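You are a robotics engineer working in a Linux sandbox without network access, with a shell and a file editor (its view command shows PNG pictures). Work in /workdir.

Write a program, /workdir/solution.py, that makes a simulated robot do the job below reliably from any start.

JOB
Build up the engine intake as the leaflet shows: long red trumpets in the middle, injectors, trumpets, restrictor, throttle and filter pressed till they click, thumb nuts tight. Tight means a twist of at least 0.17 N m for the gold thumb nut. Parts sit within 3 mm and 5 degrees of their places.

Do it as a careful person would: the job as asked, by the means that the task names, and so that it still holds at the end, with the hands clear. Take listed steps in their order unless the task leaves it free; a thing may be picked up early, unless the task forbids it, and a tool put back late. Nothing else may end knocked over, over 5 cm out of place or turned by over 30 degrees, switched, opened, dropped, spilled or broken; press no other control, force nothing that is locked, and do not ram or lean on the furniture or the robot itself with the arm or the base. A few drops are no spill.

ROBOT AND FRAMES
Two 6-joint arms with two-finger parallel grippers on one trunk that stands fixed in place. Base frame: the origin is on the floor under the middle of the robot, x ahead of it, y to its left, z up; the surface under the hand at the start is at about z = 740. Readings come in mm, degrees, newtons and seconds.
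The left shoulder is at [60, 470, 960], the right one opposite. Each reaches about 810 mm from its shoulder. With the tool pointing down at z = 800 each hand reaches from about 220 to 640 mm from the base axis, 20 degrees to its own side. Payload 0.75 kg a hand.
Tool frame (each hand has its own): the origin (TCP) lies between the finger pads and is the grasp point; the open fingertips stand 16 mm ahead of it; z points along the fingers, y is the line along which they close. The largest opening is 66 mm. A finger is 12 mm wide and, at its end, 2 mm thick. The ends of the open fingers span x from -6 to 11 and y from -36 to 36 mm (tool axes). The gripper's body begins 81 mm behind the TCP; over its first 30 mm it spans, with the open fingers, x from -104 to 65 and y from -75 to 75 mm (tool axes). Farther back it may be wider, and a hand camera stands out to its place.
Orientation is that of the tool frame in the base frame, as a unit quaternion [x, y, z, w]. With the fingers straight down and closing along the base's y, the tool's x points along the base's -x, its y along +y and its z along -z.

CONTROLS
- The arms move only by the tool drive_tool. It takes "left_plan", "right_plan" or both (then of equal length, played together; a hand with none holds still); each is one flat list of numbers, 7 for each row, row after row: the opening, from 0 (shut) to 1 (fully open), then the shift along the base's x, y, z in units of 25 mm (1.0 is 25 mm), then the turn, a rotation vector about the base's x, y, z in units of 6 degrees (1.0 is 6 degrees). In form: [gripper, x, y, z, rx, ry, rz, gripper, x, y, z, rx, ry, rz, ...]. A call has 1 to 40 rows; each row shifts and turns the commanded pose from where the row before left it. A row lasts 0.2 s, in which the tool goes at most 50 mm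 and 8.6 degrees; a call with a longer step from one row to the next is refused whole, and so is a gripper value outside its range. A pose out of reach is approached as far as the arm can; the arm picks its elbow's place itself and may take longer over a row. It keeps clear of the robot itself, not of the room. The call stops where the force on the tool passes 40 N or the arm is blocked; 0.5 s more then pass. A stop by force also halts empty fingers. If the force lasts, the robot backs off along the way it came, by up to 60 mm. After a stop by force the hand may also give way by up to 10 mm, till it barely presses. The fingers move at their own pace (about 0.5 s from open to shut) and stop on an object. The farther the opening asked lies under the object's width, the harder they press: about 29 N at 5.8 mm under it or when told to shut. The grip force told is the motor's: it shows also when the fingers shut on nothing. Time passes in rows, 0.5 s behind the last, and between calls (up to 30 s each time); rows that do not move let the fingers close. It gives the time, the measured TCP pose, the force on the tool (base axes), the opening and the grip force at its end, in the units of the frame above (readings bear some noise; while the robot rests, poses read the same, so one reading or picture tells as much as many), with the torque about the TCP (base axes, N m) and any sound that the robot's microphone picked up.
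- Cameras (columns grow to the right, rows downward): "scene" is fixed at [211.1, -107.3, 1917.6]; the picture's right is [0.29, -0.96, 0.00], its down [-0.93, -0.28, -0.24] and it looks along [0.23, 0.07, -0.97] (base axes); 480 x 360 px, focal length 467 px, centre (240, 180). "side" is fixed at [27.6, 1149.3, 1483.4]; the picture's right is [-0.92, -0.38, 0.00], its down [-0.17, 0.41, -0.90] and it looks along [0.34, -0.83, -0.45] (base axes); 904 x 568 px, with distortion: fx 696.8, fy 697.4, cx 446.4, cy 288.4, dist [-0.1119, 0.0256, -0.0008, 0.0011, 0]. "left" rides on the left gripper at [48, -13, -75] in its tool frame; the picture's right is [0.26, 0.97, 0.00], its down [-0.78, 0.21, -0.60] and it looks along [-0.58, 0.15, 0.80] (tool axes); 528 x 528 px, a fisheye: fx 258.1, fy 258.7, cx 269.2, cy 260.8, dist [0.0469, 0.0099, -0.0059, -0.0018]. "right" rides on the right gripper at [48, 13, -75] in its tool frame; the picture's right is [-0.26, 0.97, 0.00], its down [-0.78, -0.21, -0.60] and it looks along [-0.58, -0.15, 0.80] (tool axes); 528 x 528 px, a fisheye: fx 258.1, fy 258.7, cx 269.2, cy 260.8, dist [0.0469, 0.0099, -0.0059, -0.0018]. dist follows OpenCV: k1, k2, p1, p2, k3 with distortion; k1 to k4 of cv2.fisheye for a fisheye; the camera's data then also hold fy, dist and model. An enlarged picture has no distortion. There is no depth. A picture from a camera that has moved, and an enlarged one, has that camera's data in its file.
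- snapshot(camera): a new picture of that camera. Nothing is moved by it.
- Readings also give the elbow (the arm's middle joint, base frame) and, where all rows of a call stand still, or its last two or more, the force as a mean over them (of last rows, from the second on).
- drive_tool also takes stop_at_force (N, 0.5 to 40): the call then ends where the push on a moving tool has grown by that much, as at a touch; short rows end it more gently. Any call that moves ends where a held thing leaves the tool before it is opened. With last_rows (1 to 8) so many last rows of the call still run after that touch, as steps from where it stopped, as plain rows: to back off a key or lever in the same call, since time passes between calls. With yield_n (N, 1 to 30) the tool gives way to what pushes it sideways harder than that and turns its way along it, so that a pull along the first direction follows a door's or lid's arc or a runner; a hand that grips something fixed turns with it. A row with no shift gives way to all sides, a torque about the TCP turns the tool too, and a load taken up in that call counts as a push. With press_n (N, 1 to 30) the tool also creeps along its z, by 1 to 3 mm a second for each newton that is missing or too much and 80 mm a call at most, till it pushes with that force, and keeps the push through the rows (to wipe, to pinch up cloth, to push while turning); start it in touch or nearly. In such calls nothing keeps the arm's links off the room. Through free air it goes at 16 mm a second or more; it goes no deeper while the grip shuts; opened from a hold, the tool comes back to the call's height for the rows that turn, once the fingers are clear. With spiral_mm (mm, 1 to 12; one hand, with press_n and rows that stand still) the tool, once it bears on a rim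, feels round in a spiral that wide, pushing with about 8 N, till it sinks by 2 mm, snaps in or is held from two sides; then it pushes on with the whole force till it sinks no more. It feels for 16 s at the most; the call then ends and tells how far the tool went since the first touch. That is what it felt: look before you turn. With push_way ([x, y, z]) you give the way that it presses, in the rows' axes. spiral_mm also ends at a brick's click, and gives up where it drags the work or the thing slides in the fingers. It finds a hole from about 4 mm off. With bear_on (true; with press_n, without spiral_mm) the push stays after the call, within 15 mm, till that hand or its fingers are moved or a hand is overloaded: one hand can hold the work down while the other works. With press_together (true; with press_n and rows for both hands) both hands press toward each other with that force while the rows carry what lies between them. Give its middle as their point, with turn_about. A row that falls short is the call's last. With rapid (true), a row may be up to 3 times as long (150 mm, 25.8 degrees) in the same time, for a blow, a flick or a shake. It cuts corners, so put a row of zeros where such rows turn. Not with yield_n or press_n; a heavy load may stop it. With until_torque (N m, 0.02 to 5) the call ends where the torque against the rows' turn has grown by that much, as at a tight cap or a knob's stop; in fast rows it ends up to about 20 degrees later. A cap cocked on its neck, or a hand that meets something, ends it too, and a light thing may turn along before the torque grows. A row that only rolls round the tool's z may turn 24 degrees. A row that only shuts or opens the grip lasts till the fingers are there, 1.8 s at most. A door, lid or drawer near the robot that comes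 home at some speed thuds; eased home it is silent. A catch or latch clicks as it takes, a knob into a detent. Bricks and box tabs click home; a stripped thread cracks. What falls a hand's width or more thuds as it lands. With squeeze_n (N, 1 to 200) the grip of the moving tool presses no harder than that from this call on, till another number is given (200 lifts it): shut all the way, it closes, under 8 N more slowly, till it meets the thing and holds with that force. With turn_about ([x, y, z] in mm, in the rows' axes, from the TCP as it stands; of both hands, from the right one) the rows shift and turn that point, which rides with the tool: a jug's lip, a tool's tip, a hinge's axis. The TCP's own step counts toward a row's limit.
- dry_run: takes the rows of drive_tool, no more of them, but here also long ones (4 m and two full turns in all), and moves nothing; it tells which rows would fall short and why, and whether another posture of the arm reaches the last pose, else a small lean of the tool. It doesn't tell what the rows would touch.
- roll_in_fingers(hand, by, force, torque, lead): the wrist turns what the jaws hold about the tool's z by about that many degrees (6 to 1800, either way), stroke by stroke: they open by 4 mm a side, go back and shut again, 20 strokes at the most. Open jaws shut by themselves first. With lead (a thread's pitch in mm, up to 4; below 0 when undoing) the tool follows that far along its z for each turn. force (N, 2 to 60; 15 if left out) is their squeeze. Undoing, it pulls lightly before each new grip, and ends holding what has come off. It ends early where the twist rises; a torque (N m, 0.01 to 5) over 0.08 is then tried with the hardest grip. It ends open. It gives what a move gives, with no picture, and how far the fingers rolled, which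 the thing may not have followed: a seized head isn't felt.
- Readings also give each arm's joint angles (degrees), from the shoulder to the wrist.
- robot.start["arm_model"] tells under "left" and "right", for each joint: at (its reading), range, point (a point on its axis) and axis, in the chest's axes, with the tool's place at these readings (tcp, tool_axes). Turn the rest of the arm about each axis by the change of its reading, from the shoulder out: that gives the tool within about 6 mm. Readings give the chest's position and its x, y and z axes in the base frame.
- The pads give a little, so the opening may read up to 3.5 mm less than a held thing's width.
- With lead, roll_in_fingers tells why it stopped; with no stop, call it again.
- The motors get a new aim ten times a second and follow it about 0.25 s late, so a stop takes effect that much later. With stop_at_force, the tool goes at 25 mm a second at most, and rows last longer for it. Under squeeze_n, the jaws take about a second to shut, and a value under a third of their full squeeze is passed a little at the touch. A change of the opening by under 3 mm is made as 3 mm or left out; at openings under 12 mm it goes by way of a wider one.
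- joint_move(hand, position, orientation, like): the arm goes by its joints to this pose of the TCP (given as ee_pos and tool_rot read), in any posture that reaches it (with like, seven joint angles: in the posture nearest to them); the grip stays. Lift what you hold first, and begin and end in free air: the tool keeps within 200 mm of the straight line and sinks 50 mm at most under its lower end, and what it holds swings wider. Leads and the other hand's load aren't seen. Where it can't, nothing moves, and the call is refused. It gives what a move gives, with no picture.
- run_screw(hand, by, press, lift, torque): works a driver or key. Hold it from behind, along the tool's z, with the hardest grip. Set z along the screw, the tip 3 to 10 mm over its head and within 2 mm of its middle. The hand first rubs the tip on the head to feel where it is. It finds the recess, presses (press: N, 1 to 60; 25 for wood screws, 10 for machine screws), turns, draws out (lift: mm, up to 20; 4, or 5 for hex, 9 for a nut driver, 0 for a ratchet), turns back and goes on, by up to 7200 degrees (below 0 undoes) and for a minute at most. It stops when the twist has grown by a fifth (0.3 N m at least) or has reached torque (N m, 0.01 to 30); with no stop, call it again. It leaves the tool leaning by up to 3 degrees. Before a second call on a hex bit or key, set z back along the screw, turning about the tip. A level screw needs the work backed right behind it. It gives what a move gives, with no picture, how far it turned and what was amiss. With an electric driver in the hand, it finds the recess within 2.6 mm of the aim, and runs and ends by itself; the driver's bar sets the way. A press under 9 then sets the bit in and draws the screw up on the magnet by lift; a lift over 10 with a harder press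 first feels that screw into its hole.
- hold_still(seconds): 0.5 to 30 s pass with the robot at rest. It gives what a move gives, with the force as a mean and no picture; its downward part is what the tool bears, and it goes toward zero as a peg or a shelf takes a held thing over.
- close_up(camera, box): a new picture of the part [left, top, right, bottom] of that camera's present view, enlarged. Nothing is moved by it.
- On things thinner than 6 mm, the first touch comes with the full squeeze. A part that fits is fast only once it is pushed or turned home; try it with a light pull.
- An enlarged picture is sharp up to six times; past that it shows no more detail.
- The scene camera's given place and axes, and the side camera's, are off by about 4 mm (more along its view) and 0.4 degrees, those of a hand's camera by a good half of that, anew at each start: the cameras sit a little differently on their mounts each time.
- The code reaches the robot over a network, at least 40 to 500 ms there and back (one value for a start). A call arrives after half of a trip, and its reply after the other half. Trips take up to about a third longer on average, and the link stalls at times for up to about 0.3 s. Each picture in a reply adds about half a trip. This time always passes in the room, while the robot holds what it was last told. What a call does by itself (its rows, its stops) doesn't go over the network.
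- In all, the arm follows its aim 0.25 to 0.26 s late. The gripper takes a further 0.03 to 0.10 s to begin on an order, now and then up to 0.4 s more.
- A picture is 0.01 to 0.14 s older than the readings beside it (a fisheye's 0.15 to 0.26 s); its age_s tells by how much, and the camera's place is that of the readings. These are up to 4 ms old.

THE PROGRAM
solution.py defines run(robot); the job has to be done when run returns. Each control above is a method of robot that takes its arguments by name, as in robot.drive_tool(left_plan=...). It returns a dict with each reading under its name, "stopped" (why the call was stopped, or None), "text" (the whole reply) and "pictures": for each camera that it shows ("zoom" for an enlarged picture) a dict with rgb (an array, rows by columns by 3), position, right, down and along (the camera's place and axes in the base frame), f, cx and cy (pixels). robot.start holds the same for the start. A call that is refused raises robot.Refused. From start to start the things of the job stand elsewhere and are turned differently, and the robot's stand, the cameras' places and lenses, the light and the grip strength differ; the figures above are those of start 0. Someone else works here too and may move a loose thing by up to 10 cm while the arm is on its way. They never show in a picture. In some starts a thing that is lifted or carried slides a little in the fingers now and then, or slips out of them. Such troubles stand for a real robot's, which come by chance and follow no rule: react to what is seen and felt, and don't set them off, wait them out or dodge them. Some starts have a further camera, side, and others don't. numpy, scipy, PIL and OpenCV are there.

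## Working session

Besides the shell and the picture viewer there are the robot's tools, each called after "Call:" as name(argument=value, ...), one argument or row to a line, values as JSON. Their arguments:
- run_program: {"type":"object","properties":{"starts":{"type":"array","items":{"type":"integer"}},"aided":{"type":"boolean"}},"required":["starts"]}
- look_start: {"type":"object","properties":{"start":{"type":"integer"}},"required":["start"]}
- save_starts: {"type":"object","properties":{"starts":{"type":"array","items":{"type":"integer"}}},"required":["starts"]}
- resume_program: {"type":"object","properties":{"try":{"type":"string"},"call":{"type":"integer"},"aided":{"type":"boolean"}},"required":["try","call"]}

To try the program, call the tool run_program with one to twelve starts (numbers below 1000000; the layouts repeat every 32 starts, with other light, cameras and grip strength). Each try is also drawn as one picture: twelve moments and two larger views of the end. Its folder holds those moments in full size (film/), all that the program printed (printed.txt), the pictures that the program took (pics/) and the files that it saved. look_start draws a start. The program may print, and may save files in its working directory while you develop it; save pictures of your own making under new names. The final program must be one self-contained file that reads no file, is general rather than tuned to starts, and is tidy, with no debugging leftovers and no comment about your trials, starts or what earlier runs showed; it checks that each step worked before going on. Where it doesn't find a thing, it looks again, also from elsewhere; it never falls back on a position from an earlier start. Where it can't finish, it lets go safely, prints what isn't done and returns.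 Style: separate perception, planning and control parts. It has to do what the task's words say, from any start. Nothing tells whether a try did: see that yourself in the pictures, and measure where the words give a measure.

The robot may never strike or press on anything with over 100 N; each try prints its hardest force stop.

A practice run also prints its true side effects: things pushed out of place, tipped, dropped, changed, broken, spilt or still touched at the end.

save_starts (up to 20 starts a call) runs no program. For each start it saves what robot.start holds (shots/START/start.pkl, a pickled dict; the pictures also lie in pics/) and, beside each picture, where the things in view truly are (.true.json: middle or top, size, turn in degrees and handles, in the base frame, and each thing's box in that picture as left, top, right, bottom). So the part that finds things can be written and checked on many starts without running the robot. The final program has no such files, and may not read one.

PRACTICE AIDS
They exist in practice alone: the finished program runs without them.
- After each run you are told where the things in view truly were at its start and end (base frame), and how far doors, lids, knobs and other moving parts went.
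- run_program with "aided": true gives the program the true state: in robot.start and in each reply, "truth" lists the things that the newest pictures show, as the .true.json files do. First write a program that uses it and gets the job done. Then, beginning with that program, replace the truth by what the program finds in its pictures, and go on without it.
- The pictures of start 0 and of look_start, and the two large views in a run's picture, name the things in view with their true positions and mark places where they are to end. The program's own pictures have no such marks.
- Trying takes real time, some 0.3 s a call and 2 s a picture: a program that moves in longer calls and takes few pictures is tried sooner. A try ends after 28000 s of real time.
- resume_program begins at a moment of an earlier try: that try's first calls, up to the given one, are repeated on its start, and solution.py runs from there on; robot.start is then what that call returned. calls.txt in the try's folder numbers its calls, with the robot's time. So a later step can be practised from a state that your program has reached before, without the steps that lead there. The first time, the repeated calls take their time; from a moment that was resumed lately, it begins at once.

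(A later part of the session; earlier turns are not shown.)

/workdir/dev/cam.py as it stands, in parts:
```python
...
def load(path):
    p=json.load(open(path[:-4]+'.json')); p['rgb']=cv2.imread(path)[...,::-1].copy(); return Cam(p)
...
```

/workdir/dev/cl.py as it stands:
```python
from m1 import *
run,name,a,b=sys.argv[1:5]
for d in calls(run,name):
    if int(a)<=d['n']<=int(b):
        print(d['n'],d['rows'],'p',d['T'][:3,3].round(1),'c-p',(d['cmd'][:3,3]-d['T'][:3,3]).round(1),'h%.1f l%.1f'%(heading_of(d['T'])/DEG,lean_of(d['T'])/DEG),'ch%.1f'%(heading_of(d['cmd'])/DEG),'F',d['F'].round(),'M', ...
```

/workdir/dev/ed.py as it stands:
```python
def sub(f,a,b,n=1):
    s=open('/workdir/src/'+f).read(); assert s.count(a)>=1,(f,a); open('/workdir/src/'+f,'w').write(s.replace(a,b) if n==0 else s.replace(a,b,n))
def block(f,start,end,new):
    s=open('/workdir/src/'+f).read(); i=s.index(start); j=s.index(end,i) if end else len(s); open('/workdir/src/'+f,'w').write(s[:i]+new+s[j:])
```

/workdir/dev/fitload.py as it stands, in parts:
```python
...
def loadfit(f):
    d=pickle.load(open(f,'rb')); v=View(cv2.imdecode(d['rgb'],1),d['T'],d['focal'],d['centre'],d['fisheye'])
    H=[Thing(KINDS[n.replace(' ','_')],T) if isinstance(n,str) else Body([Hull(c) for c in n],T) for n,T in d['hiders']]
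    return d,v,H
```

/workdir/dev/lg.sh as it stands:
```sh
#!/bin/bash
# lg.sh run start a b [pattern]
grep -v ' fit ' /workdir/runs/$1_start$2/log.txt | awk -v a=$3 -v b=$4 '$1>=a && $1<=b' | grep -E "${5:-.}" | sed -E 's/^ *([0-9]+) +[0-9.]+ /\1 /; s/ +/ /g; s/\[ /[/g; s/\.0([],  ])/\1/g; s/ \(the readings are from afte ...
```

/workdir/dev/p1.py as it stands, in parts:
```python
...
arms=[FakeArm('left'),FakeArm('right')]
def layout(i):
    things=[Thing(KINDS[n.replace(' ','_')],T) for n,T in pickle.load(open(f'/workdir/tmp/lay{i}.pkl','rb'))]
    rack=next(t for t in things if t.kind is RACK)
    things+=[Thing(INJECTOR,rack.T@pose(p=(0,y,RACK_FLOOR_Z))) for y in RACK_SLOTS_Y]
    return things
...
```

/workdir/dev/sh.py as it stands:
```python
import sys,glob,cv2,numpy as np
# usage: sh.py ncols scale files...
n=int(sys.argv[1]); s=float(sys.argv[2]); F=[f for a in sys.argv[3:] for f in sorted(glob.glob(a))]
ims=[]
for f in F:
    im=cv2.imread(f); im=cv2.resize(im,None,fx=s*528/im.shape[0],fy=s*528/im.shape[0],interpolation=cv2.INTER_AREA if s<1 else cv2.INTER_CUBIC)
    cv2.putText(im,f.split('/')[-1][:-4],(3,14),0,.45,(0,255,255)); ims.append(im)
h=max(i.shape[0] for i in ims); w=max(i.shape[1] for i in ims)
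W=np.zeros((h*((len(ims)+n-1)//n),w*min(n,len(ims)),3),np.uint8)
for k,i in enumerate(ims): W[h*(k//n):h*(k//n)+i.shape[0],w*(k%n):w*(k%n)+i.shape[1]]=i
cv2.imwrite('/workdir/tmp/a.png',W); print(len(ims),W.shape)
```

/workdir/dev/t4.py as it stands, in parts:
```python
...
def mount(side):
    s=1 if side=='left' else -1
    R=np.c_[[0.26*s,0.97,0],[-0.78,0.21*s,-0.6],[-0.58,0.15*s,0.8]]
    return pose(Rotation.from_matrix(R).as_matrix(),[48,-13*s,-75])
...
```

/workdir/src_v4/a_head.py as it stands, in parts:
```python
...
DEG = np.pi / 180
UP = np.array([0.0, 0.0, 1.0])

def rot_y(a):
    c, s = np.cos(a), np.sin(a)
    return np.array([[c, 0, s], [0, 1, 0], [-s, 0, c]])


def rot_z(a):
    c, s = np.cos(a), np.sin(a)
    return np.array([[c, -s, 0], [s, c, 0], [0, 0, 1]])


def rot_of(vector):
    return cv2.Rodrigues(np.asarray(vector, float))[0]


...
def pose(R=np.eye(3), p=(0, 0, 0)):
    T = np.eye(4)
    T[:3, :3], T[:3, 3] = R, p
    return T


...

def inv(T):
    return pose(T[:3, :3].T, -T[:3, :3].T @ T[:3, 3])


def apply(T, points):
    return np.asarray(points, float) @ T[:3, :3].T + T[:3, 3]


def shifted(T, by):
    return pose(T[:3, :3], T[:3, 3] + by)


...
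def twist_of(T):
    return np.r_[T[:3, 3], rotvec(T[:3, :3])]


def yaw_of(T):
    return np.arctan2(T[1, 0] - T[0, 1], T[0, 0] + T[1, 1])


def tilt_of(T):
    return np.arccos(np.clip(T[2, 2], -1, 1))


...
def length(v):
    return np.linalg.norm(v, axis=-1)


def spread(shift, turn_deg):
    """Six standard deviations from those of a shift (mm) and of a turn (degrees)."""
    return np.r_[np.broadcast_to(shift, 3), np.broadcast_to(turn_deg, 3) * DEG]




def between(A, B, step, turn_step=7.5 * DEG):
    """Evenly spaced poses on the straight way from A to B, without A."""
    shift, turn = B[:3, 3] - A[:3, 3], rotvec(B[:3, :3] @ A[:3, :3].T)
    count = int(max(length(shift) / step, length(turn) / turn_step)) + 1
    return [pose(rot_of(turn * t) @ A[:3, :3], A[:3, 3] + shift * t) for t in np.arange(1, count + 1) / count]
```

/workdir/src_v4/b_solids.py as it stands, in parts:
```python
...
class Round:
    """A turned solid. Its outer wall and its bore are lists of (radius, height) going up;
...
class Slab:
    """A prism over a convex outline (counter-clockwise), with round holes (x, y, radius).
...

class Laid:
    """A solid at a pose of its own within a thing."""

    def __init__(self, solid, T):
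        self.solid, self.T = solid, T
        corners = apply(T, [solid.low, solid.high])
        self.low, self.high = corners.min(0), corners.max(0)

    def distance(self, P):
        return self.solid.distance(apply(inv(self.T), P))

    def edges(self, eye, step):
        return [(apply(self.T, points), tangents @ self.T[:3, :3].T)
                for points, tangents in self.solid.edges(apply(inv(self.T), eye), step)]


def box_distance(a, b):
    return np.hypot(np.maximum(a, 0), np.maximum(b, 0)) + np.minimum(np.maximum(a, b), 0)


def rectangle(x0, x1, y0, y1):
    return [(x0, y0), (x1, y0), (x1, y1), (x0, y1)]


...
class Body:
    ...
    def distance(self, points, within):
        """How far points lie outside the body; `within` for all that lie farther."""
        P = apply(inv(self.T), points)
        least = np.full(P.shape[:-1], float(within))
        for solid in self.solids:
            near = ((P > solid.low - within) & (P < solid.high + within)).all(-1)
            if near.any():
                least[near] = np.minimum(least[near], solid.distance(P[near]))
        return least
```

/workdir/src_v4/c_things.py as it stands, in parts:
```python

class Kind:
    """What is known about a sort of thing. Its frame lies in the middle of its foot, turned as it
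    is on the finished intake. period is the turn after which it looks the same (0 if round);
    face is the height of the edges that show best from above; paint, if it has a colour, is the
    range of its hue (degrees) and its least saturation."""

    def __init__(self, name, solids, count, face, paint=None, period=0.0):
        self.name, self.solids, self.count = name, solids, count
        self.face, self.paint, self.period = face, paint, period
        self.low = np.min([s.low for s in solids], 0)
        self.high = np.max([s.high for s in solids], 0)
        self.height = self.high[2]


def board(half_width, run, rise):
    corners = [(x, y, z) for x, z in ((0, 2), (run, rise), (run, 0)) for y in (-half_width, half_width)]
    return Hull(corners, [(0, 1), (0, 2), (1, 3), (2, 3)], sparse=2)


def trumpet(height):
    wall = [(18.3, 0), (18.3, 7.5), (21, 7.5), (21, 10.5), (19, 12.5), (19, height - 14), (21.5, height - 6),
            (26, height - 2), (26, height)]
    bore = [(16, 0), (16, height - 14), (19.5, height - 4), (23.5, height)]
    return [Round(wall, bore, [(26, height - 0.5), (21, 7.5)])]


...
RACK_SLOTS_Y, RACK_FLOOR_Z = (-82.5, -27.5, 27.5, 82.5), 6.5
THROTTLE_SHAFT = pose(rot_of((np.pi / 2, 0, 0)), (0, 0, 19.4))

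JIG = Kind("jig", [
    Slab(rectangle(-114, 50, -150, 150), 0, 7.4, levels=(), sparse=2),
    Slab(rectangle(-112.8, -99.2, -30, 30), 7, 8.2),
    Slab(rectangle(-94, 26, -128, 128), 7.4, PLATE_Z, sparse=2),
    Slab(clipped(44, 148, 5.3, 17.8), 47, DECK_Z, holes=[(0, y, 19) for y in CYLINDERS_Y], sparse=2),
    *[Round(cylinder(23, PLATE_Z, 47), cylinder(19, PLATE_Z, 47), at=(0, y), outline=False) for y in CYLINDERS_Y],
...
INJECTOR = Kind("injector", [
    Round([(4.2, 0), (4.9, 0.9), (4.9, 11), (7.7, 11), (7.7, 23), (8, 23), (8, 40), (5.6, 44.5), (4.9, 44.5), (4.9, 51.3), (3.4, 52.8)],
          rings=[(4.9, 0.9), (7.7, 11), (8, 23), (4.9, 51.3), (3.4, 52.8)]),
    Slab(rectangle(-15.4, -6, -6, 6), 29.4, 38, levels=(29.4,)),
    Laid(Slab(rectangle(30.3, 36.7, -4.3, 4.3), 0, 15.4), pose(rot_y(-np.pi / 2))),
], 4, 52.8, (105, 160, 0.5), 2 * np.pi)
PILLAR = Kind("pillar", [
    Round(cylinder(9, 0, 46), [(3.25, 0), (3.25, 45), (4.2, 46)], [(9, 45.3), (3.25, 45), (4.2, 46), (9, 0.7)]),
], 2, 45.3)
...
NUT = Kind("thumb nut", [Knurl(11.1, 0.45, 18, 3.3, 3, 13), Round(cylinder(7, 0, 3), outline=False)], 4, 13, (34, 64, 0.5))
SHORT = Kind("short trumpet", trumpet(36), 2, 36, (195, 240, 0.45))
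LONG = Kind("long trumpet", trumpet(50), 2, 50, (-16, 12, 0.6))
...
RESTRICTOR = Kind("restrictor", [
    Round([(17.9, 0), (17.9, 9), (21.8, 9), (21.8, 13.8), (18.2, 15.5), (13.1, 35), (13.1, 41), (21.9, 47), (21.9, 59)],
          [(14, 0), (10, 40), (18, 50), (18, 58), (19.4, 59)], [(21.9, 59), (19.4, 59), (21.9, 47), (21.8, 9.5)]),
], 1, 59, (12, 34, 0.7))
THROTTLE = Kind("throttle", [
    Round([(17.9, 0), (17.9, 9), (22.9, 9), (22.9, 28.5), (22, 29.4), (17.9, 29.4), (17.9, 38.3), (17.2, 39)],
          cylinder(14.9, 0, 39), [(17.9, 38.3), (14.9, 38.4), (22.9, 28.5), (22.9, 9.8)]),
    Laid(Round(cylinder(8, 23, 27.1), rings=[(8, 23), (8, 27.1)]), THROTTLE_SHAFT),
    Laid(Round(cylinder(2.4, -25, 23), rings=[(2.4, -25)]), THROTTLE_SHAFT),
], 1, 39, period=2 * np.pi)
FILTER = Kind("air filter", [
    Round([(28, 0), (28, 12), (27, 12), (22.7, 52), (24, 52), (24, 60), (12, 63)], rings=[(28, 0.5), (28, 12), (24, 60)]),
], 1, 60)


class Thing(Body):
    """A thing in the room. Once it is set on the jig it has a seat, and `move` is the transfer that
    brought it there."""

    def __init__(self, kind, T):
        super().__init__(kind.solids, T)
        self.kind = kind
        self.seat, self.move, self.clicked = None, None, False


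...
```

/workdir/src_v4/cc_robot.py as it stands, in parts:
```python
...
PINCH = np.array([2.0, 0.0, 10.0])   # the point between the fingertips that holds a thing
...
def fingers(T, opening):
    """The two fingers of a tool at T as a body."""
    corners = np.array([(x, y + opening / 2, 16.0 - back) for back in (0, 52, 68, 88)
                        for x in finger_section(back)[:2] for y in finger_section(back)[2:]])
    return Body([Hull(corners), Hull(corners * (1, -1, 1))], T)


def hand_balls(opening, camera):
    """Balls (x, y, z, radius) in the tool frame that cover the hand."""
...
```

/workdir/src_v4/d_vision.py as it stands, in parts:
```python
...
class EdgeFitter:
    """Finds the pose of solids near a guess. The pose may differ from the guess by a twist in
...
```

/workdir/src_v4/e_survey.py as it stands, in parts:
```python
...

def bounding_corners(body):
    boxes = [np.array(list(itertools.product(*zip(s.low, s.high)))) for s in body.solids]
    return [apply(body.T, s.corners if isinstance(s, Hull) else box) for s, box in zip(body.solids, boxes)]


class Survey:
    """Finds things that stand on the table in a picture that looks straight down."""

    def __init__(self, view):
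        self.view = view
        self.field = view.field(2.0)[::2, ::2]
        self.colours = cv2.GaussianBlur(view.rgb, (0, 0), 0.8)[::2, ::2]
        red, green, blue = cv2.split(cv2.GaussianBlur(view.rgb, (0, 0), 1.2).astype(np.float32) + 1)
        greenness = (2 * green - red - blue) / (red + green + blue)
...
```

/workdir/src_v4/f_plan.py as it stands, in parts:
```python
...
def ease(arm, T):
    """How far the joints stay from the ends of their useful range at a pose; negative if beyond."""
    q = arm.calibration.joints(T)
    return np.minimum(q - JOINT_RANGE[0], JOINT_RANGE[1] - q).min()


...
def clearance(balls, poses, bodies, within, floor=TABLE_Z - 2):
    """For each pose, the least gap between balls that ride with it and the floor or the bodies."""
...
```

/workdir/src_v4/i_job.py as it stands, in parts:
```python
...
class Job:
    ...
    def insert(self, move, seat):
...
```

```bash
cd /workdir && for s in 12 13 14 15; do cp runs/029_start$s/lay.pkl tmp/lay$s.pkl; done; cd dev; python - <<'EOF'
from p1 import *
for i in range(16):
    t=layout(i); print(i,t[0].T[:2,3].round(),'%.1f'%(yaw_of(t[0].T)/DEG),len(t),'leaflet',t[1].T[:2,3].round(),'%.0f'%(yaw_of(t[1].T)/DEG),[(x.kind.name[:4],*x.T[:2,3].round().astype(int).tolist()) for x in t if x.kind in (RESTRICTOR,THROTTLE,FILTER)])
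for s in (12,13,14,15): o=pickle.load(open(f'../runs/029_start{s}/table.pkl','rb')); print(o.min(0),o.max(0))
EOF
python p1.py 12 13 14 15; cd ..; python dev/sh.py 2 0.55 'runs/029_start1[23]/keep/*plan.png'
```

```text
0 [561. -35.] 0.0 22 leaflet [708. -54.] -7 [('rest', 595, -218), ('air ', 516, -343), ('thro', 668, -344)]
1 [503.  18.] 0.1 22 leaflet [655. -47.] -0 [('rest', 521, -170), ('air ', 467, -287), ('thro', 584, -303)]
2 [539.  16.] -0.2 22 leaflet [654. -26.] 2 [('rest', 570, -226), ('air ', 484, -295), ('thro', 597, -324)]
3 [507.  23.] -0.1 22 leaflet [668. -17.] 0 [('rest', 608, -204), ('air ', 477, -290), ('thro', 611, -296)]
4 [557. -38.] 0.0 22 leaflet [691.  -7.] -5 [('rest', 580, -215), ('air ', 530, -348), ('thro', 637, -344)]
5 [549.  12.] -0.1 22 leaflet [650.  18.] -1 [('rest', 636, -235), ('air ', 526, -302), ('thro', 650, -308)]
6 [566.  10.] 0.1 22 leaflet [717.  80.] -6 [('rest', 606, -260), ('air ', 510, -297), ('thro', 670, -226)]
7 [560.  57.] -0.2 22 leaflet [738.   1.] -2 [('rest', 579, -132), ('air ', 546, -254), ('thro', 641, -246)]
8 [510.  15.] -0.1 22 leaflet [621.  72.] -7 [('rest', 527, -186), ('air ', 471, -300), ('thro', 655, -258)]
9 [551. -41.] -0.2 22 leaflet [684.  -6.] 1 [('rest', 586, -285), ('air ', 493, -351), ('thro', 610, -382)]
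10 [545. -40.] 0.1 22 leaflet [660.  18.] 4 [('rest', 676, -230), ('air ', 588, -243), ('thro', 632, -354)]
11 [496.  13.] -0.0 22 leaflet [613. -77.] 11 [('rest', 524, -219), ('air ', 438, -287), ('thro', 522, -294)]
12 [601.  15.] -0.3 22 leaflet [716.  -7.] 4 [('rest', 648, -178), ('air ', 616, -302), ('thro', 694, -310)]
13 [552.  63.] 0.1 22 leaflet [690. 111.] -10 [('rest', 585, -183), ('air ', 497, -242), ('thro', 675, -201)]
14 [561.  64.] 0.1 22 leaflet [737.  34.] 3 [('rest', 596, -122), ('air ', 506, -247), ('thro', 582, -242)]
15 [566. -26.] -0.3 22 leaflet [ 724. -111.] 6 [('rest', 612, -247), ('air ', 525, -328), ('thro', 647, -334)]
[ 294.46 -606.81] [864.06 639.59]
[ 246.61 -558.1 ] [833.81 633.9 ]
[ 255.87 -561.13] [870.27 656.47]
[ 258.6 -629.3] [866.6 607.5]
12 [601.  15.] inje: R45/3 L45/3 R45/5 L45/4 | rail: L50/6 L30/1 | fuel: L35/6 | nuts: L40/3 L20/1 | trum: R15/7> L25/1 R55/9 R45/4 R30/2 | plen: L50/6 | nuts: L15/10> R40/3 L35/3 | rest: R50/6 | thro: R30/12> L50/5 | air : R55/9 7s
13 [552.  63.] inje: L45/4 R45/3 L40/4 L45/4 | rail: L25/1 L20/2 | fuel: L15/1 | nuts: L25/1 L10/1 | trum: L45/4 R15/7> L20/0 R40/3 R30/1 | plen: L35/2 | nuts: L40/4 L20/2 | rest: R50/6 | thro: R55/8 | air : R55/9 6s
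14 [561.  64.] inje: L45/3 R45/3 L45/4 L45/3 | rail: L30/1 L25/1 | fuel: L20/2 | nuts: L25/1 L10/1 | trum: L40/3 R15/7> L25/0 R45/4 R30/1 | plen: L35/1 | nuts: L40/4 L25/2 | rest: R55/6 | thro: R20/8> L35/2 | air : R15/8> L40/2 9s
15 [566. -26.] inje: R45/3 R45/4 L45/3 R45/4 | rail: L45/6 L20/0 | fuel: R30/2 | nuts: R30/1 L20/0 | trum: L50/8 R40/3 R30/2 R25/1 | plen: L50/6 | nuts: L10/8> R25/1 L35/3 | rest: R40/2 | thro: R45/3 | air : R45/3 6s
2 (290, 1126, 3)
```

View /workdir/tmp/a.png

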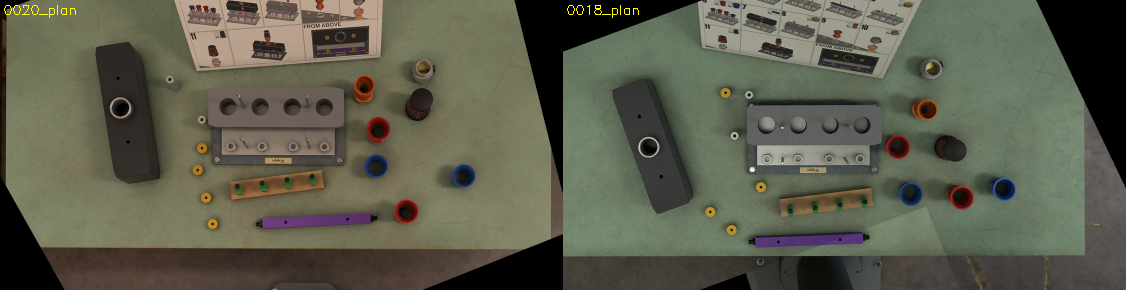

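```bash
cd /workdir && python - <<'EOF'
import re,glob,numpy as np
for run in sorted(glob.glob('runs/02[57]_start*')):
    kind=None; out=[]; last=None; n=0
    for l in open(run+'/log.txt'):
        w=l.split()
        if len(w)<3: continue
        if w[2]=='=====': kind=w[3]
        if w[2]=='PLAN': last=np.zeros(4); first=True; n+=1
        if w[2] in('hover','push','low'): last=None
        if w[2]=='load':
            v=np.array([*map(float,l.split('[')[1].split(']')[0].split()),float(l.split('tilt')[1].split()[0])])
            if last is not None and kind!='air' and (np.linalg.norm((v-last)[:3])>(3.2 if first else 1.5) or first and v[3]>5): out.append('%s:%s%s%s'%(w[0],kind[:4],'^' if first else '>',v.round(1).tolist()))
            last=v; first=False
    print(run[5:],n,' '.join(out))
EOF
dev/lg.sh 025 6 958 985 | head -12; dev/lg.sh 025 3 1598 1625 | head; cd dev; python cl.py 025_start3 right 1603 1609 | cut -c1-150;  python cl.py 025_start6 left 964 970 | cut -c1-150
```

```text
025_start0 21 987:plen>[6.1, 0.8, 3.3, 0.9]
025_start1 20 48:inje^[6.8, 0.8, 8.9, 5.5] 241:thum^[2.1, 0.5, 3.0, 1.2] 834:long^[3.5, 0.6, 0.4, 0.5] 918:shor^[1.8, -0.5, -5.8, 10.9]
025_start2 14 614:thum^[2.8, -1.0, 1.2, 0.2]
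025_start3 20 
025_start5 20 
025_start6 21 
027_start10 20 1558:thro^[2.0, 0.6, 3.1, 1.2] 1560:thro>[3.7, 0.5, 5.6, 2.1]
027_start11 14 
027_start12 9 
027_start2 21 215:fuel>[1.3, -1.2, -0.7, 0.1]
027_start3 21 151:pill^[5.0, 1.6, 7.3, 0.9]
027_start7 21 229:fuel>[1.3, -0.3, -0.2, 0.2]
027_start8 20 151:pill>[0.4, 1.3, 0.2, 0.2] 1367:rest>[0.1, 1.4, 1.3, 1.2]
027_start9 19 
961 SEEN short trumpet 0.80 [0.2 0.2 0.8 0.1 -0.1 -0. ] T [555, -90] z[788, 824] yaw -5 tilt 0
962 CHECKPOINT trumpets
962 ===== plenum cover [0. 0. 55.9]
962 PLAN 3.8 left lean 40 pick 70 place -50 [449. 384.] [565. 10. 796.]
969 ! {} row 6 (left hand): the held thing left the tool; CMD=MEAS []
969 MISHAP the plenum cover has left the fingers
981 SURVEY {'injec': 0, 'fuel ': 0, 'rack': 1, 'plenu': 1, 'short': 0, 'long ': 0, 'restr': 1, 'thumb': 2, 'air f': 1, 'throt': 1, 'pilla': 0}
981 ===== plenum cover [0. 0. 55.9]
981 PLAN 3.8 left lean 40 pick 70 place -50 [441. 394.] [565. 10. 796.]
1598 CHECKPOINT restrictor
1598 ===== throttle [0. 0. 173.]
1598 PLAN 2.1 right lean 40 pick 48 place 60 [612. -296.] [507. 23. 913.]
1608 ! {} row 6 (right hand): the held thing left the tool; CMD=MEAS []
1608 MISHAP the throttle has left the fingers
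1621 SURVEY {'injec': 0, 'fuel ': 0, 'rack': 1, 'plenu': 0, 'short': 0, 'long ': 0, 'restr': 0, 'thumb': 0, 'air f': 1, 'throt': 1, 'pilla': 0}
1621 ===== throttle [0. 0. 173.]
1621 PLAN 6.3 right lean 50 pick -14 place 90 [634. -197.] [507. 23. 913.]
1603 3 p [ 546.3  169.  -188.5] c-p [ 3.2 -3.5 -4.6] h60.1 l39.6 ch60.2 F [-8.  0.  6.] M [-0.09  0.02  0.14] 58.0 
1604 3 p [ 549.2  167.8 -188.7] c-p [ 2.7 -3.1 -4.1] h58.8 l39.6 ch59.4 F [-4. -0.  2.] M [ 0.06 -0.02 -0.13] 58.0 
1605 3 p [ 546.2  168.7 -189.2] c-p [ 3.1 -3.  -3.8] h60.5 l39.4 ch60.6 F [-1.  0.  3.] M [-0.06 -0.04 -0.12] 58.0 
1606 3 p [ 548.5  168.4 -188.7] c-p [ 3.1 -3.4 -4. ] h59.2 l39.6 ch59.5 F [-3. -0.  2.] M [ 0.1  -0.02 -0.08] 58.0 
1607 1 p [ 548.9  168.6 -188.4] c-p [ 2.7 -3.6 -4.3] h59.7 l39.8 ch59.5 F [ 0. -0.  2.] M [0.   0.16 0.25] 45.0 
1608 6 p [ 549.5  167.5 -140.6] c-p [0. 0. 0.] h59.0 l39.7 ch59.0 F [ 6. -0.  1.] M [-0.03  0.12  0.18] 0.0 row 6 (right hand): the held thing left th
1609 6 p [ 549.8  167.6 -140.3] c-p [ 4.8  0.5 14.7] h58.8 l39.7 ch59.0 F [ 4.  1. -6.] M [-0.19 -0.13 -0.08] 0.0 
964 14 p [375.5 -90.1 -97.3] c-p [ 0.1  0.4 -6.9] h67.6 l39.5 ch67.9 F [-8.  5.  1.] M [-0.28 -0.02 -0.09] 58.3 
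966 5 p [ 377.7  -89.4 -133.6] c-p [ -3.3   3.8 -10.3] h67.4 l39.5 ch67.7 F [ 3. -2.  4.] M [0.16 0.09 0.19] 58.3 
967 3 p [ 376.1  -88.  -139.6] c-p [-2.8  3.3 -9.6] h67.8 l39.7 ch67.9 F [-2.  1.  4.] M [-0.18 -0.01 -0.07] 58.3 
968 1 p [ 375.7  -87.6 -139.6] c-p [-2.4  2.9 -9.6] h67.8 l39.8 ch67.9 F [ 3. -2.  3.] M [0.08 0.29 0.28] 45.0 
969 6 p [377.1 -88.2 -90.6] c-p [0. 0. 0.] h66.9 l39.8 ch66.9 F [ 2. -1. -0.] M [0.05 0.01 0.  ] 0.0 row 6 (left hand): the held thing left the tool; 
970 6 p [377.9 -88.9 -89.6] c-p [ 2.4 -1.3  6.8] h66.7 l39.7 ch66.9 F [ 3. -2. -7.] M [ 0.02  0.03 -0.05] 0.0 
```

```bash
cd /workdir
cd dev; python p1.py 0 1 2 3 4 5 6 7 8 9 10 11 | cut -c1-230; python - <<'EOF'
from p1 import *
for i in range(16):
    t=layout(i); J=inv(t[0].T)
    print(i,[apply(J,x.T[:3,3])[:2].round().astype(int).tolist() for x in t if x.kind in (PILLAR,NUT)])
EOF
ls ../runs/007_start4
```

```text
0 [561. -35.] inje: R45/3 R45/4 L45/3 R45/4 | rail: L50/7 L40/3 | fuel: R25/2 | nuts: R25/1 L25/1 | trum: R50/8 R40/2 R25/2 R25/1 | plen: L55/7 | nuts: R35/3 L35/2 | rest: R35/2 | thro: R40/3 | air : R45/3 5s
1 [503.  18.] inje: R45/4 L45/4 L45/3 L45/4 | rail: L25/1 L15/0 | fuel: L25/1 | nuts: L25/1 L10/1 | trum: R50/10 L35/1 R25/1 R15/0 | plen: L35/2 | nuts: L40/4 L20/2 | rest: R35/1 | thro: R40/2 | air : R45/3 7s
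2 [539.  16.] inje: L45/3 L45/4 R45/4 L45/4 | rail: L35/2 L15/0 | fuel: L20/2 | nuts: R30/1 L25/1 | trum: R15/7> L15/0 L40/3 R30/1 R25/1 | plen: L40/2 | nuts: L45/5 L25/2 | rest: R40/2 | thro: R45/3 | air : R50/4 7s
3 [507.  23.] inje: L45/4 R45/4 R45/3 L45/4 | rail: L25/1 L30/2 | fuel: L15/1 | nuts: L25/1 L15/1 | trum: R30/8> L15/1 R40/2 R25/1 R25/1 | plen: L35/2 | nuts: L40/3 L15/1 | rest: R35/2 | thro: R40/3 | air : R45/3 7s
4 [557. -38.] inje: R45/3 L40/3 R45/4 R45/4 | rail: L50/7 FAIL | fuel: R20/2 | nuts: R25/1 L20/1 | trum: R45/7 R35/2 R25/2 R20/1 | plen: L55/7 | nuts: L15/8> R20/1 L35/3 | rest: R35/1 | thro: R40/2 | air : R45/3 6s
5 [549.  12.] inje: R45/3 L45/3 L45/4 L45/4 | rail: L35/2 L20/0 | fuel: L25/2 | nuts: R30/1 L15/1 | trum: R15/7> L20/0 R45/4 R30/2 R25/1 | plen: L40/3 | nuts: L45/6 L25/2 | rest: R40/3 | thro: R45/4 | air : R50/4 6s
6 [566.  10.] inje: R45/4 L45/4 L45/4 L45/3 | rail: L40/3 L20/0 | fuel: L30/2 | nuts: L35/2 L15/1 | trum: L45/5 R45/5 R35/2 R25/1 | plen: L45/5 | nuts: L50/8 L30/2 | rest: R45/3 | thro: R50/5 | air : R50/5 5s
7 [560.  57.] inje: R45/4 L45/3 L45/3 L45/4 | rail: L30/1 L25/2 | fuel: L20/1 | nuts: L25/1 L20/1 | trum: L40/3 R15/7> L25/0 R40/3 R30/1 | plen: L35/2 | nuts: L40/4 L20/2 | rest: R50/6 | thro: R55/7 | air : R55/9 6s
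8 [510.  15.] inje: R45/3 L40/4 L45/4 R45/4 | rail: L30/1 L25/2 | fuel: R25/1 | nuts: L30/1 L15/1 | trum: L50/6 R40/2 R25/1 R20/2 | plen: L35/2 | nuts: L40/4 L20/2 | rest: R35/2 | thro: R40/2 | air : R45/3 6s
9 [551. -41.] inje: R45/3 L40/4 R40/4 R45/4 | rail: L50/6 L20/0 | fuel: R20/1 | nuts: R30/1 L25/1 | trum: R45/5 R35/2 R30/1 R20/1 | plen: L50/7 | nuts: R40/5 L35/3 | rest: R35/1 | thro: R40/2 | air : R40/2 5s
10 [545. -40.] inje: R45/4 R45/4 L45/3 R45/4 | rail: L45/5 L20/1 | fuel: R20/2 | nuts: R35/3 L20/0 | trum: R45/5 R35/2 R25/2 R20/1 | plen: L50/6 | nuts: L20/8> R20/1 L30/3 | rest: R35/1 | thro: R35/1 | air : R40/2 6s
11 [496.  13.] inje: R45/3 L45/4 L45/3 R45/4 | rail: L25/1 L15/0 | fuel: L25/1 | nuts: L25/1 R30/1 | trum: L30/1 R35/2 R25/1 R20/1 | plen: L30/1 | nuts: L40/3 L20/2 | rest: R35/1 | thro: R35/2 | air : R40/2 6s
0 [[69, 208], [-32, 169], [-227, 148], [-248, 200], [141, 218], [18, 264]]
1 [[-168, 212], [6, 222], [-113, 210], [-218, 204], [1, 183], [58, 233]]
2 [[-167, 245], [13, 169], [-203, 107], [-181, 169], [68, 209], [-8, 229]]
3 [[-9, 191], [69, 244], [-140, 144], [-190, 163], [103, 192], [171, 206]]
4 [[-158, 210], [-260, 158], [-32, 232], [-89, 179], [65, 109], [11, 207]]
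5 [[-221, 198], [-134, 152], [-212, 110], [-159, 197], [0, 238], [2, 199]]
6 [[-69, 179], [-178, 214], [-238, 234], [-116, 223], [98, 235], [21, 194]]
7 [[-219, 211], [-150, 279], [-65, 181], [-153, 222], [-18, 162], [103, 161]]
8 [[-35, 165], [-168, 161], [-123, 260], [-20, 275], [25, 264], [39, 160]]
9 [[-195, 207], [55, 200], [-206, 162], [-129, 171], [-80, 159], [-4, 232]]
10 [[-164, 265], [-23, 176], [-194, 189], [2, 222], [-77, 177], [31, 268]]
11 [[-136, 301], [-153, 209], [-5, 188], [-224, 130], [98, 194], [19, 244]]
12 [[-129, 182], [-192, 162], [-80, 172], [-251, 147], [63, 236], [-25, 165]]
13 [[70, 198], [-199, 232], [-240, 184], [-143, 118], [-25, 174], [67, 143]]
14 [[80, 222], [-176, 208], [-82, 163], [-140, 146], [53, 168], [-1, 188]]
15 [[-180, 247], [-134, 215], [1, 227], [-269, 164], [51, 212], [-69, 188]]
calls.txt
film
film.png
log.pkl
pics
printed.txt
solution.py
```

```bash
cd /workdir/dev && cat > p4.py <<'EOF'
from p1 import *
things=layout(4); J=things[0]; pil=min((t for t in things if t.kind is PILLAR),key=lambda t:t.T[1,3]); obst=[t for t in things if t is not pil]; arm=arms[0]
print(pil.T[:3,3],apply(inv(J.T),pil.T[:3,3]))
rx=lambda a: rot_of((a,0,0))
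for height in (40,43,46):
  for opening in (30,25):
    balls=hand_balls(opening,arm.mount[:3,3]); out=[]
    for roll in (0,10,20,30,40,-10,-20,-30,-40):
        best=(-99,0,0,0)
        for h in range(-130,60,5):
            for l in range(-20,66,5):
                R=rot_z(h*DEG)@rx(roll*DEG)@rot_y(np.pi-l*DEG); T=pose(R,apply(pil.T,(0,0,height))-R@PINCH)
                e=min(ease(arm,T),ease(arm,shifted(T,40*UP)))
                if e>0: best=max(best,(clearance(balls,[shifted(T,k*UP) for k in (0,6,12,25)],obst,10.).min().round(1),h,l,round(e/DEG)))
        out.append('r%d: %.1f h%d l%d e%d'%(roll,*best))
    print(height,opening,' | '.join(out))
EOF
python p4.py
```

```text
[622.28  70.97 740.  ] [ 65.02 109.31   0.05]
40 30 r0: -8.1 h-40 l30 e3 | r10: -10.2 h-35 l30 e2 | r20: -11.4 h-40 l35 e6 | r30: -11.7 h-55 l30 e7 | r40: -11.7 h-90 l0 e1 | r-10: -5.4 h-25 l30 e4 | r-20: -0.5 h-10 l25 e4 | r-30: 1.3 h-15 l25 e4 | r-40: 3.5 h-15 l25 e4
40 25 r0: -8.1 h-40 l30 e3 | r10: -9.8 h-35 l30 e2 | r20: -11.3 h-35 l30 e0 | r30: -10.6 h-125 l15 e1 | r40: -12.6 h-105 l45 e3 | r-10: -4.6 h-25 l30 e4 | r-20: -0.6 h-15 l25 e3 | r-30: 0.5 h-15 l25 e4 | r-40: 2.5 h-20 l25 e1
43 30 r0: -8.0 h-30 l35 e7 | r10: -9.5 h-35 l30 e2 | r20: -10.7 h-55 l25 e3 | r30: -9.5 h-110 l0 e1 | r40: -11.9 h-75 l15 e6 | r-10: -5.0 h-20 l35 e8 | r-20: 0.9 h-15 l25 e3 | r-30: 2.7 h-20 l25 e2 | r-40: 4.8 h-20 l25 e1
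43 25 r0: -7.5 h-35 l35 e7 | r10: -9.1 h-35 l30 e2 | r20: -10.1 h-55 l25 e3 | r30: -9.6 h-130 l-5 e4 | r40: -11.4 h-90 l0 e1 | r-10: -4.3 h-25 l30 e4 | r-20: 0.7 h-15 l25 e3 | r-30: 2.5 h-20 l25 e2 | r-40: 4.5 h-20 l25 e1
46 30 r0: -5.7 h-40 l30 e3 | r10: -8.3 h-30 l35 e6 | r20: -9.8 h-55 l25 e3 | r30: -9.4 h-125 l15 e0 | r40: -11.2 h-130 l25 e1 | r-10: -2.0 h-25 l30 e5 | r-20: 3.0 h-15 l25 e3 | r-30: 4.4 h-20 l25 e3 | r-40: 6.7 h-20 l25 e2
46 25 r0: -5.7 h-40 l30 e3 | r10: -7.6 h-80 l35 e2 | r20: -8.9 h-95 l30 e3 | r30: -8.2 h-125 l15 e0 | r40: -9.6 h-130 l25 e1 | r-10: -2.3 h-25 l30 e5 | r-20: 3.0 h-15 l25 e3 | r-30: 4.2 h-20 l25 e3 | r-40: 6.1 h-20 l25 e2
```

```bash
cd /workdir/dev && cat > /tmp/e1.py <<'EOF'
import sys; sys.path.insert(0,'/workdir/dev')
from ed import *
# geometry
sub('a_head.py','''def rot_y(a):''','''def rot_x(a):
    c, s = np.cos(a), np.sin(a)
    return np.array([[1, 0, 0], [0, c, -s], [0, s, c]])


def rot_y(a):''')
sub('a_head.py','''def inv(T):''','''def spun(T, angle):
    """A pose turned about its own z axis."""
    return T @ pose(rot_z(angle))


def inv(T):''')
sub('a_head.py','''



def between(''','''

def apart(A, B, shift, turn_deg):
    """How far two poses are apart, in units of a shift (mm) and a turn (degrees)."""
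    return length(twist_of(inv(A) @ B) / spread(shift, turn_deg))


def between(''')
sub('a_head.py','np.arange(1, count + 1) / count]\n','np.arange(1, count + 1) / count]\n\n\n')
block('b_solids.py','class Laid:','def box_distance','''class Laid:
    """A solid at a pose of its own within a thing; the pose may also squash it."""

    def __init__(self, solid, T):
        self.solid, self.T, self.back = solid, T, np.linalg.inv(T)
        corners = apply(T, box_corners(solid))
        self.low, self.high = corners.min(0), corners.max(0)

    def distance(self, P):
        return self.solid.distance(apply(self.back, P))

    def edges(self, eye, step):
        return [(apply(self.T, points), tangents @ self.T[:3, :3].T)
                for points, tangents in self.solid.edges(apply(self.back, eye), step)]


def box_corners(solid):
    return list(itertools.product(*zip(solid.low, solid.high)))


''')
sub('b_solids.py','''        return least

''','''        return least

    def corners(self):
        """For each solid, points whose convex hull covers it."""
        return [apply(self.T, s.corners if isinstance(s, Hull) else box_corners(s)) for s in self.solids]

''')
block('e_survey.py','def bounding_corners','class Survey','')
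sub('e_survey.py','bounding_corners(body)','body.corners()')
sub('f_plan.py','bounding_corners(body)','body.corners()')
# things
block('c_things.py','class Kind:','def board','''class Kind:
    """What is known about a sort of thing. Its frame lies in the middle of its foot, turned as it
    is on the finished intake. period is the turn after which it looks the same (0 if round);
    face is the height of the edges that show best from above; paint, if it has a colour, is the
    range of its hue (degrees) and its least saturation. A soft kind is squashed by the fingers."""

    def __init__(self, name, solids, count, face, paint=None, period=0.0, soft=False):
        self.name, self.solids, self.count = name, solids, count
        self.face, self.paint, self.period, self.soft = face, paint, period, soft
        self.low = np.min([s.low for s in solids], 0)
        self.high = np.max([s.high for s in solids], 0)
        self.height = self.high[2]
        self.middle = np.array([0, 0, self.height / 2])
        self.flipped = pose(rot_y(np.pi), 2 * self.middle)
        self.lying = self.on_its_side() if isinstance(solids[0], Round) else None

    def on_its_side(self):
        """The pose in which it lies over the origin with its top toward +x."""
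        radii, heights = (self.solids[0].wall - (0, self.middle[2])).T
        level, slope = min(((radii * np.cos(a) - heights * np.sin(a)).max(), a) for a in np.arange(-15, 15, 0.5) * DEG)
        R = rot_y(np.pi / 2 - slope)
        return pose(R, level * UP - R @ self.middle)


''')
block('c_things.py','FILTER = Kind','class Thing','''FILTER = Kind("air filter", [
    Round([(28.5, 0), (28.5, 12.1), (27.6, 12.1), (23.1, 51.3), (24.5, 51.3), (24.5, 60.4), (12, 62.3)],
          rings=[(28.5, 0.5), (28.5, 12.1), (24.5, 51.3), (24.5, 60.4)]),
], 1, 60.4, soft=True)
STAND = Kind("room that the arms leave round their stand", [Slab(rectangle(-300, 182, -700, 700), 0, 105)], 1, 105)


''')
sub('c_things.py','pose(rot_of((np.pi / 2, 0, 0)), (0, 0, 19.4))','pose(rot_x(np.pi / 2), (0, 0, 19.4))')
EOF
python /tmp/e1.py; cat > fi3.py <<'EOF'
from fitload import *
for k in (INJECTOR,PILLAR,NUT,SHORT,LONG,RESTRICTOR,THROTTLE,FILTER): print(k.name,'%.1f'%(tilt_of(k.lying)/DEG),apply(k.lying,k.middle))
for run in sorted(glob.glob('/workdir/runs/027_start*'))+sorted(glob.glob('/workdir/runs/025_start[056]')):
    fs=sorted(glob.glob(run+'/fits/*air_filter.pkl'))
    if not fs or run.endswith('7'): continue
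    out=[]
    for f in fs[-3:]:
        d,v,H=loadfit(f); J=next(h for h in H if getattr(h,'kind',None) is JIG)
        F=EdgeFitter(v,FILTER.solids,d['fit'],spread((2,2,2),(.6,.6,0)),hiders=H).run(); out.append('%s %.2f'%((inv(J.T)@F.T)[:3,3].round(1),F.support))
    d,v,H=loadfit(sorted(glob.glob(run+'/fits/*throttle.pkl'))[-1])
    print(run[-11:],*out,'throttle',(inv(J.T)@d['fit'])[:3,3].round(1))
EOF
python fi3.py
```

```text
injector 90.0 [0. 0. 8.]
pillar 90.0 [0. 0. 9.]
thumb nut 90.0 [ 0.   0.  11.1]
short trumpet 79.0 [ 0.    0.   22.62]
long trumpet 83.0 [ 0.  0. 23.]
restrictor 90.0 [ 0.   0.  21.9]
throttle 90.0 [ 0.   0.  22.9]
air filter 94.5 [ 0.    0.   26.92]
027_start10 [  0.   -0.6 204.6] 0.72 [ -0.   -0.5 204.7] 0.75 [ -0.2  -0.6 203.7] 0.75 throttle [ -0.3  -0.6 174.3]
/027_start2 [ -1.3   1.6 204.7] 0.71 [ -1.4   1.7 204.8] 0.72 [ -1.3   1.6 203.8] 0.74 throttle [ -1.5   1.3 174.2]
/027_start3 [ -0.3   0.8 205. ] 0.79 [ -0.2   0.6 204.6] 0.77 [ -0.2   0.7 203.8] 0.79 throttle [ -0.9   0.4 173.9]
/027_start8 [  0.6  -0.3 205.4] 0.73 [  0.9  -2.  204.7] 0.72 [  1.   -0.3 203.7] 0.74 throttle [  0.4  -0.7 174. ]
/027_start9 [ -1.7   1.3 204.6] 0.71 [ -1.8   1.4 204.5] 0.70 [ -1.5   1.8 203.4] 0.71 throttle [ -1.8   1.3 173.8]
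/025_start0 [ -1.3   1.5 204.6] 0.57 [ -1.5   1.8 204.9] 0.75 [ -1.2   1.8 203.5] 0.76 throttle [ -1.7   1.5 174.1]
/025_start5 [ -0.3   1.2 204.7] 0.67 [ -0.1   1.  205. ] 0.71 [ -0.3   1.1 203.8] 0.75 throttle [ -1.1   0.6 174.2]
/025_start6 [  0.2   0.  206. ] 0.51 [  0.4  -0.6 205. ] 0.74 [  0.3  -0.4 203.7] 0.74 throttle [ -0.1  -0.4 174.1]
```

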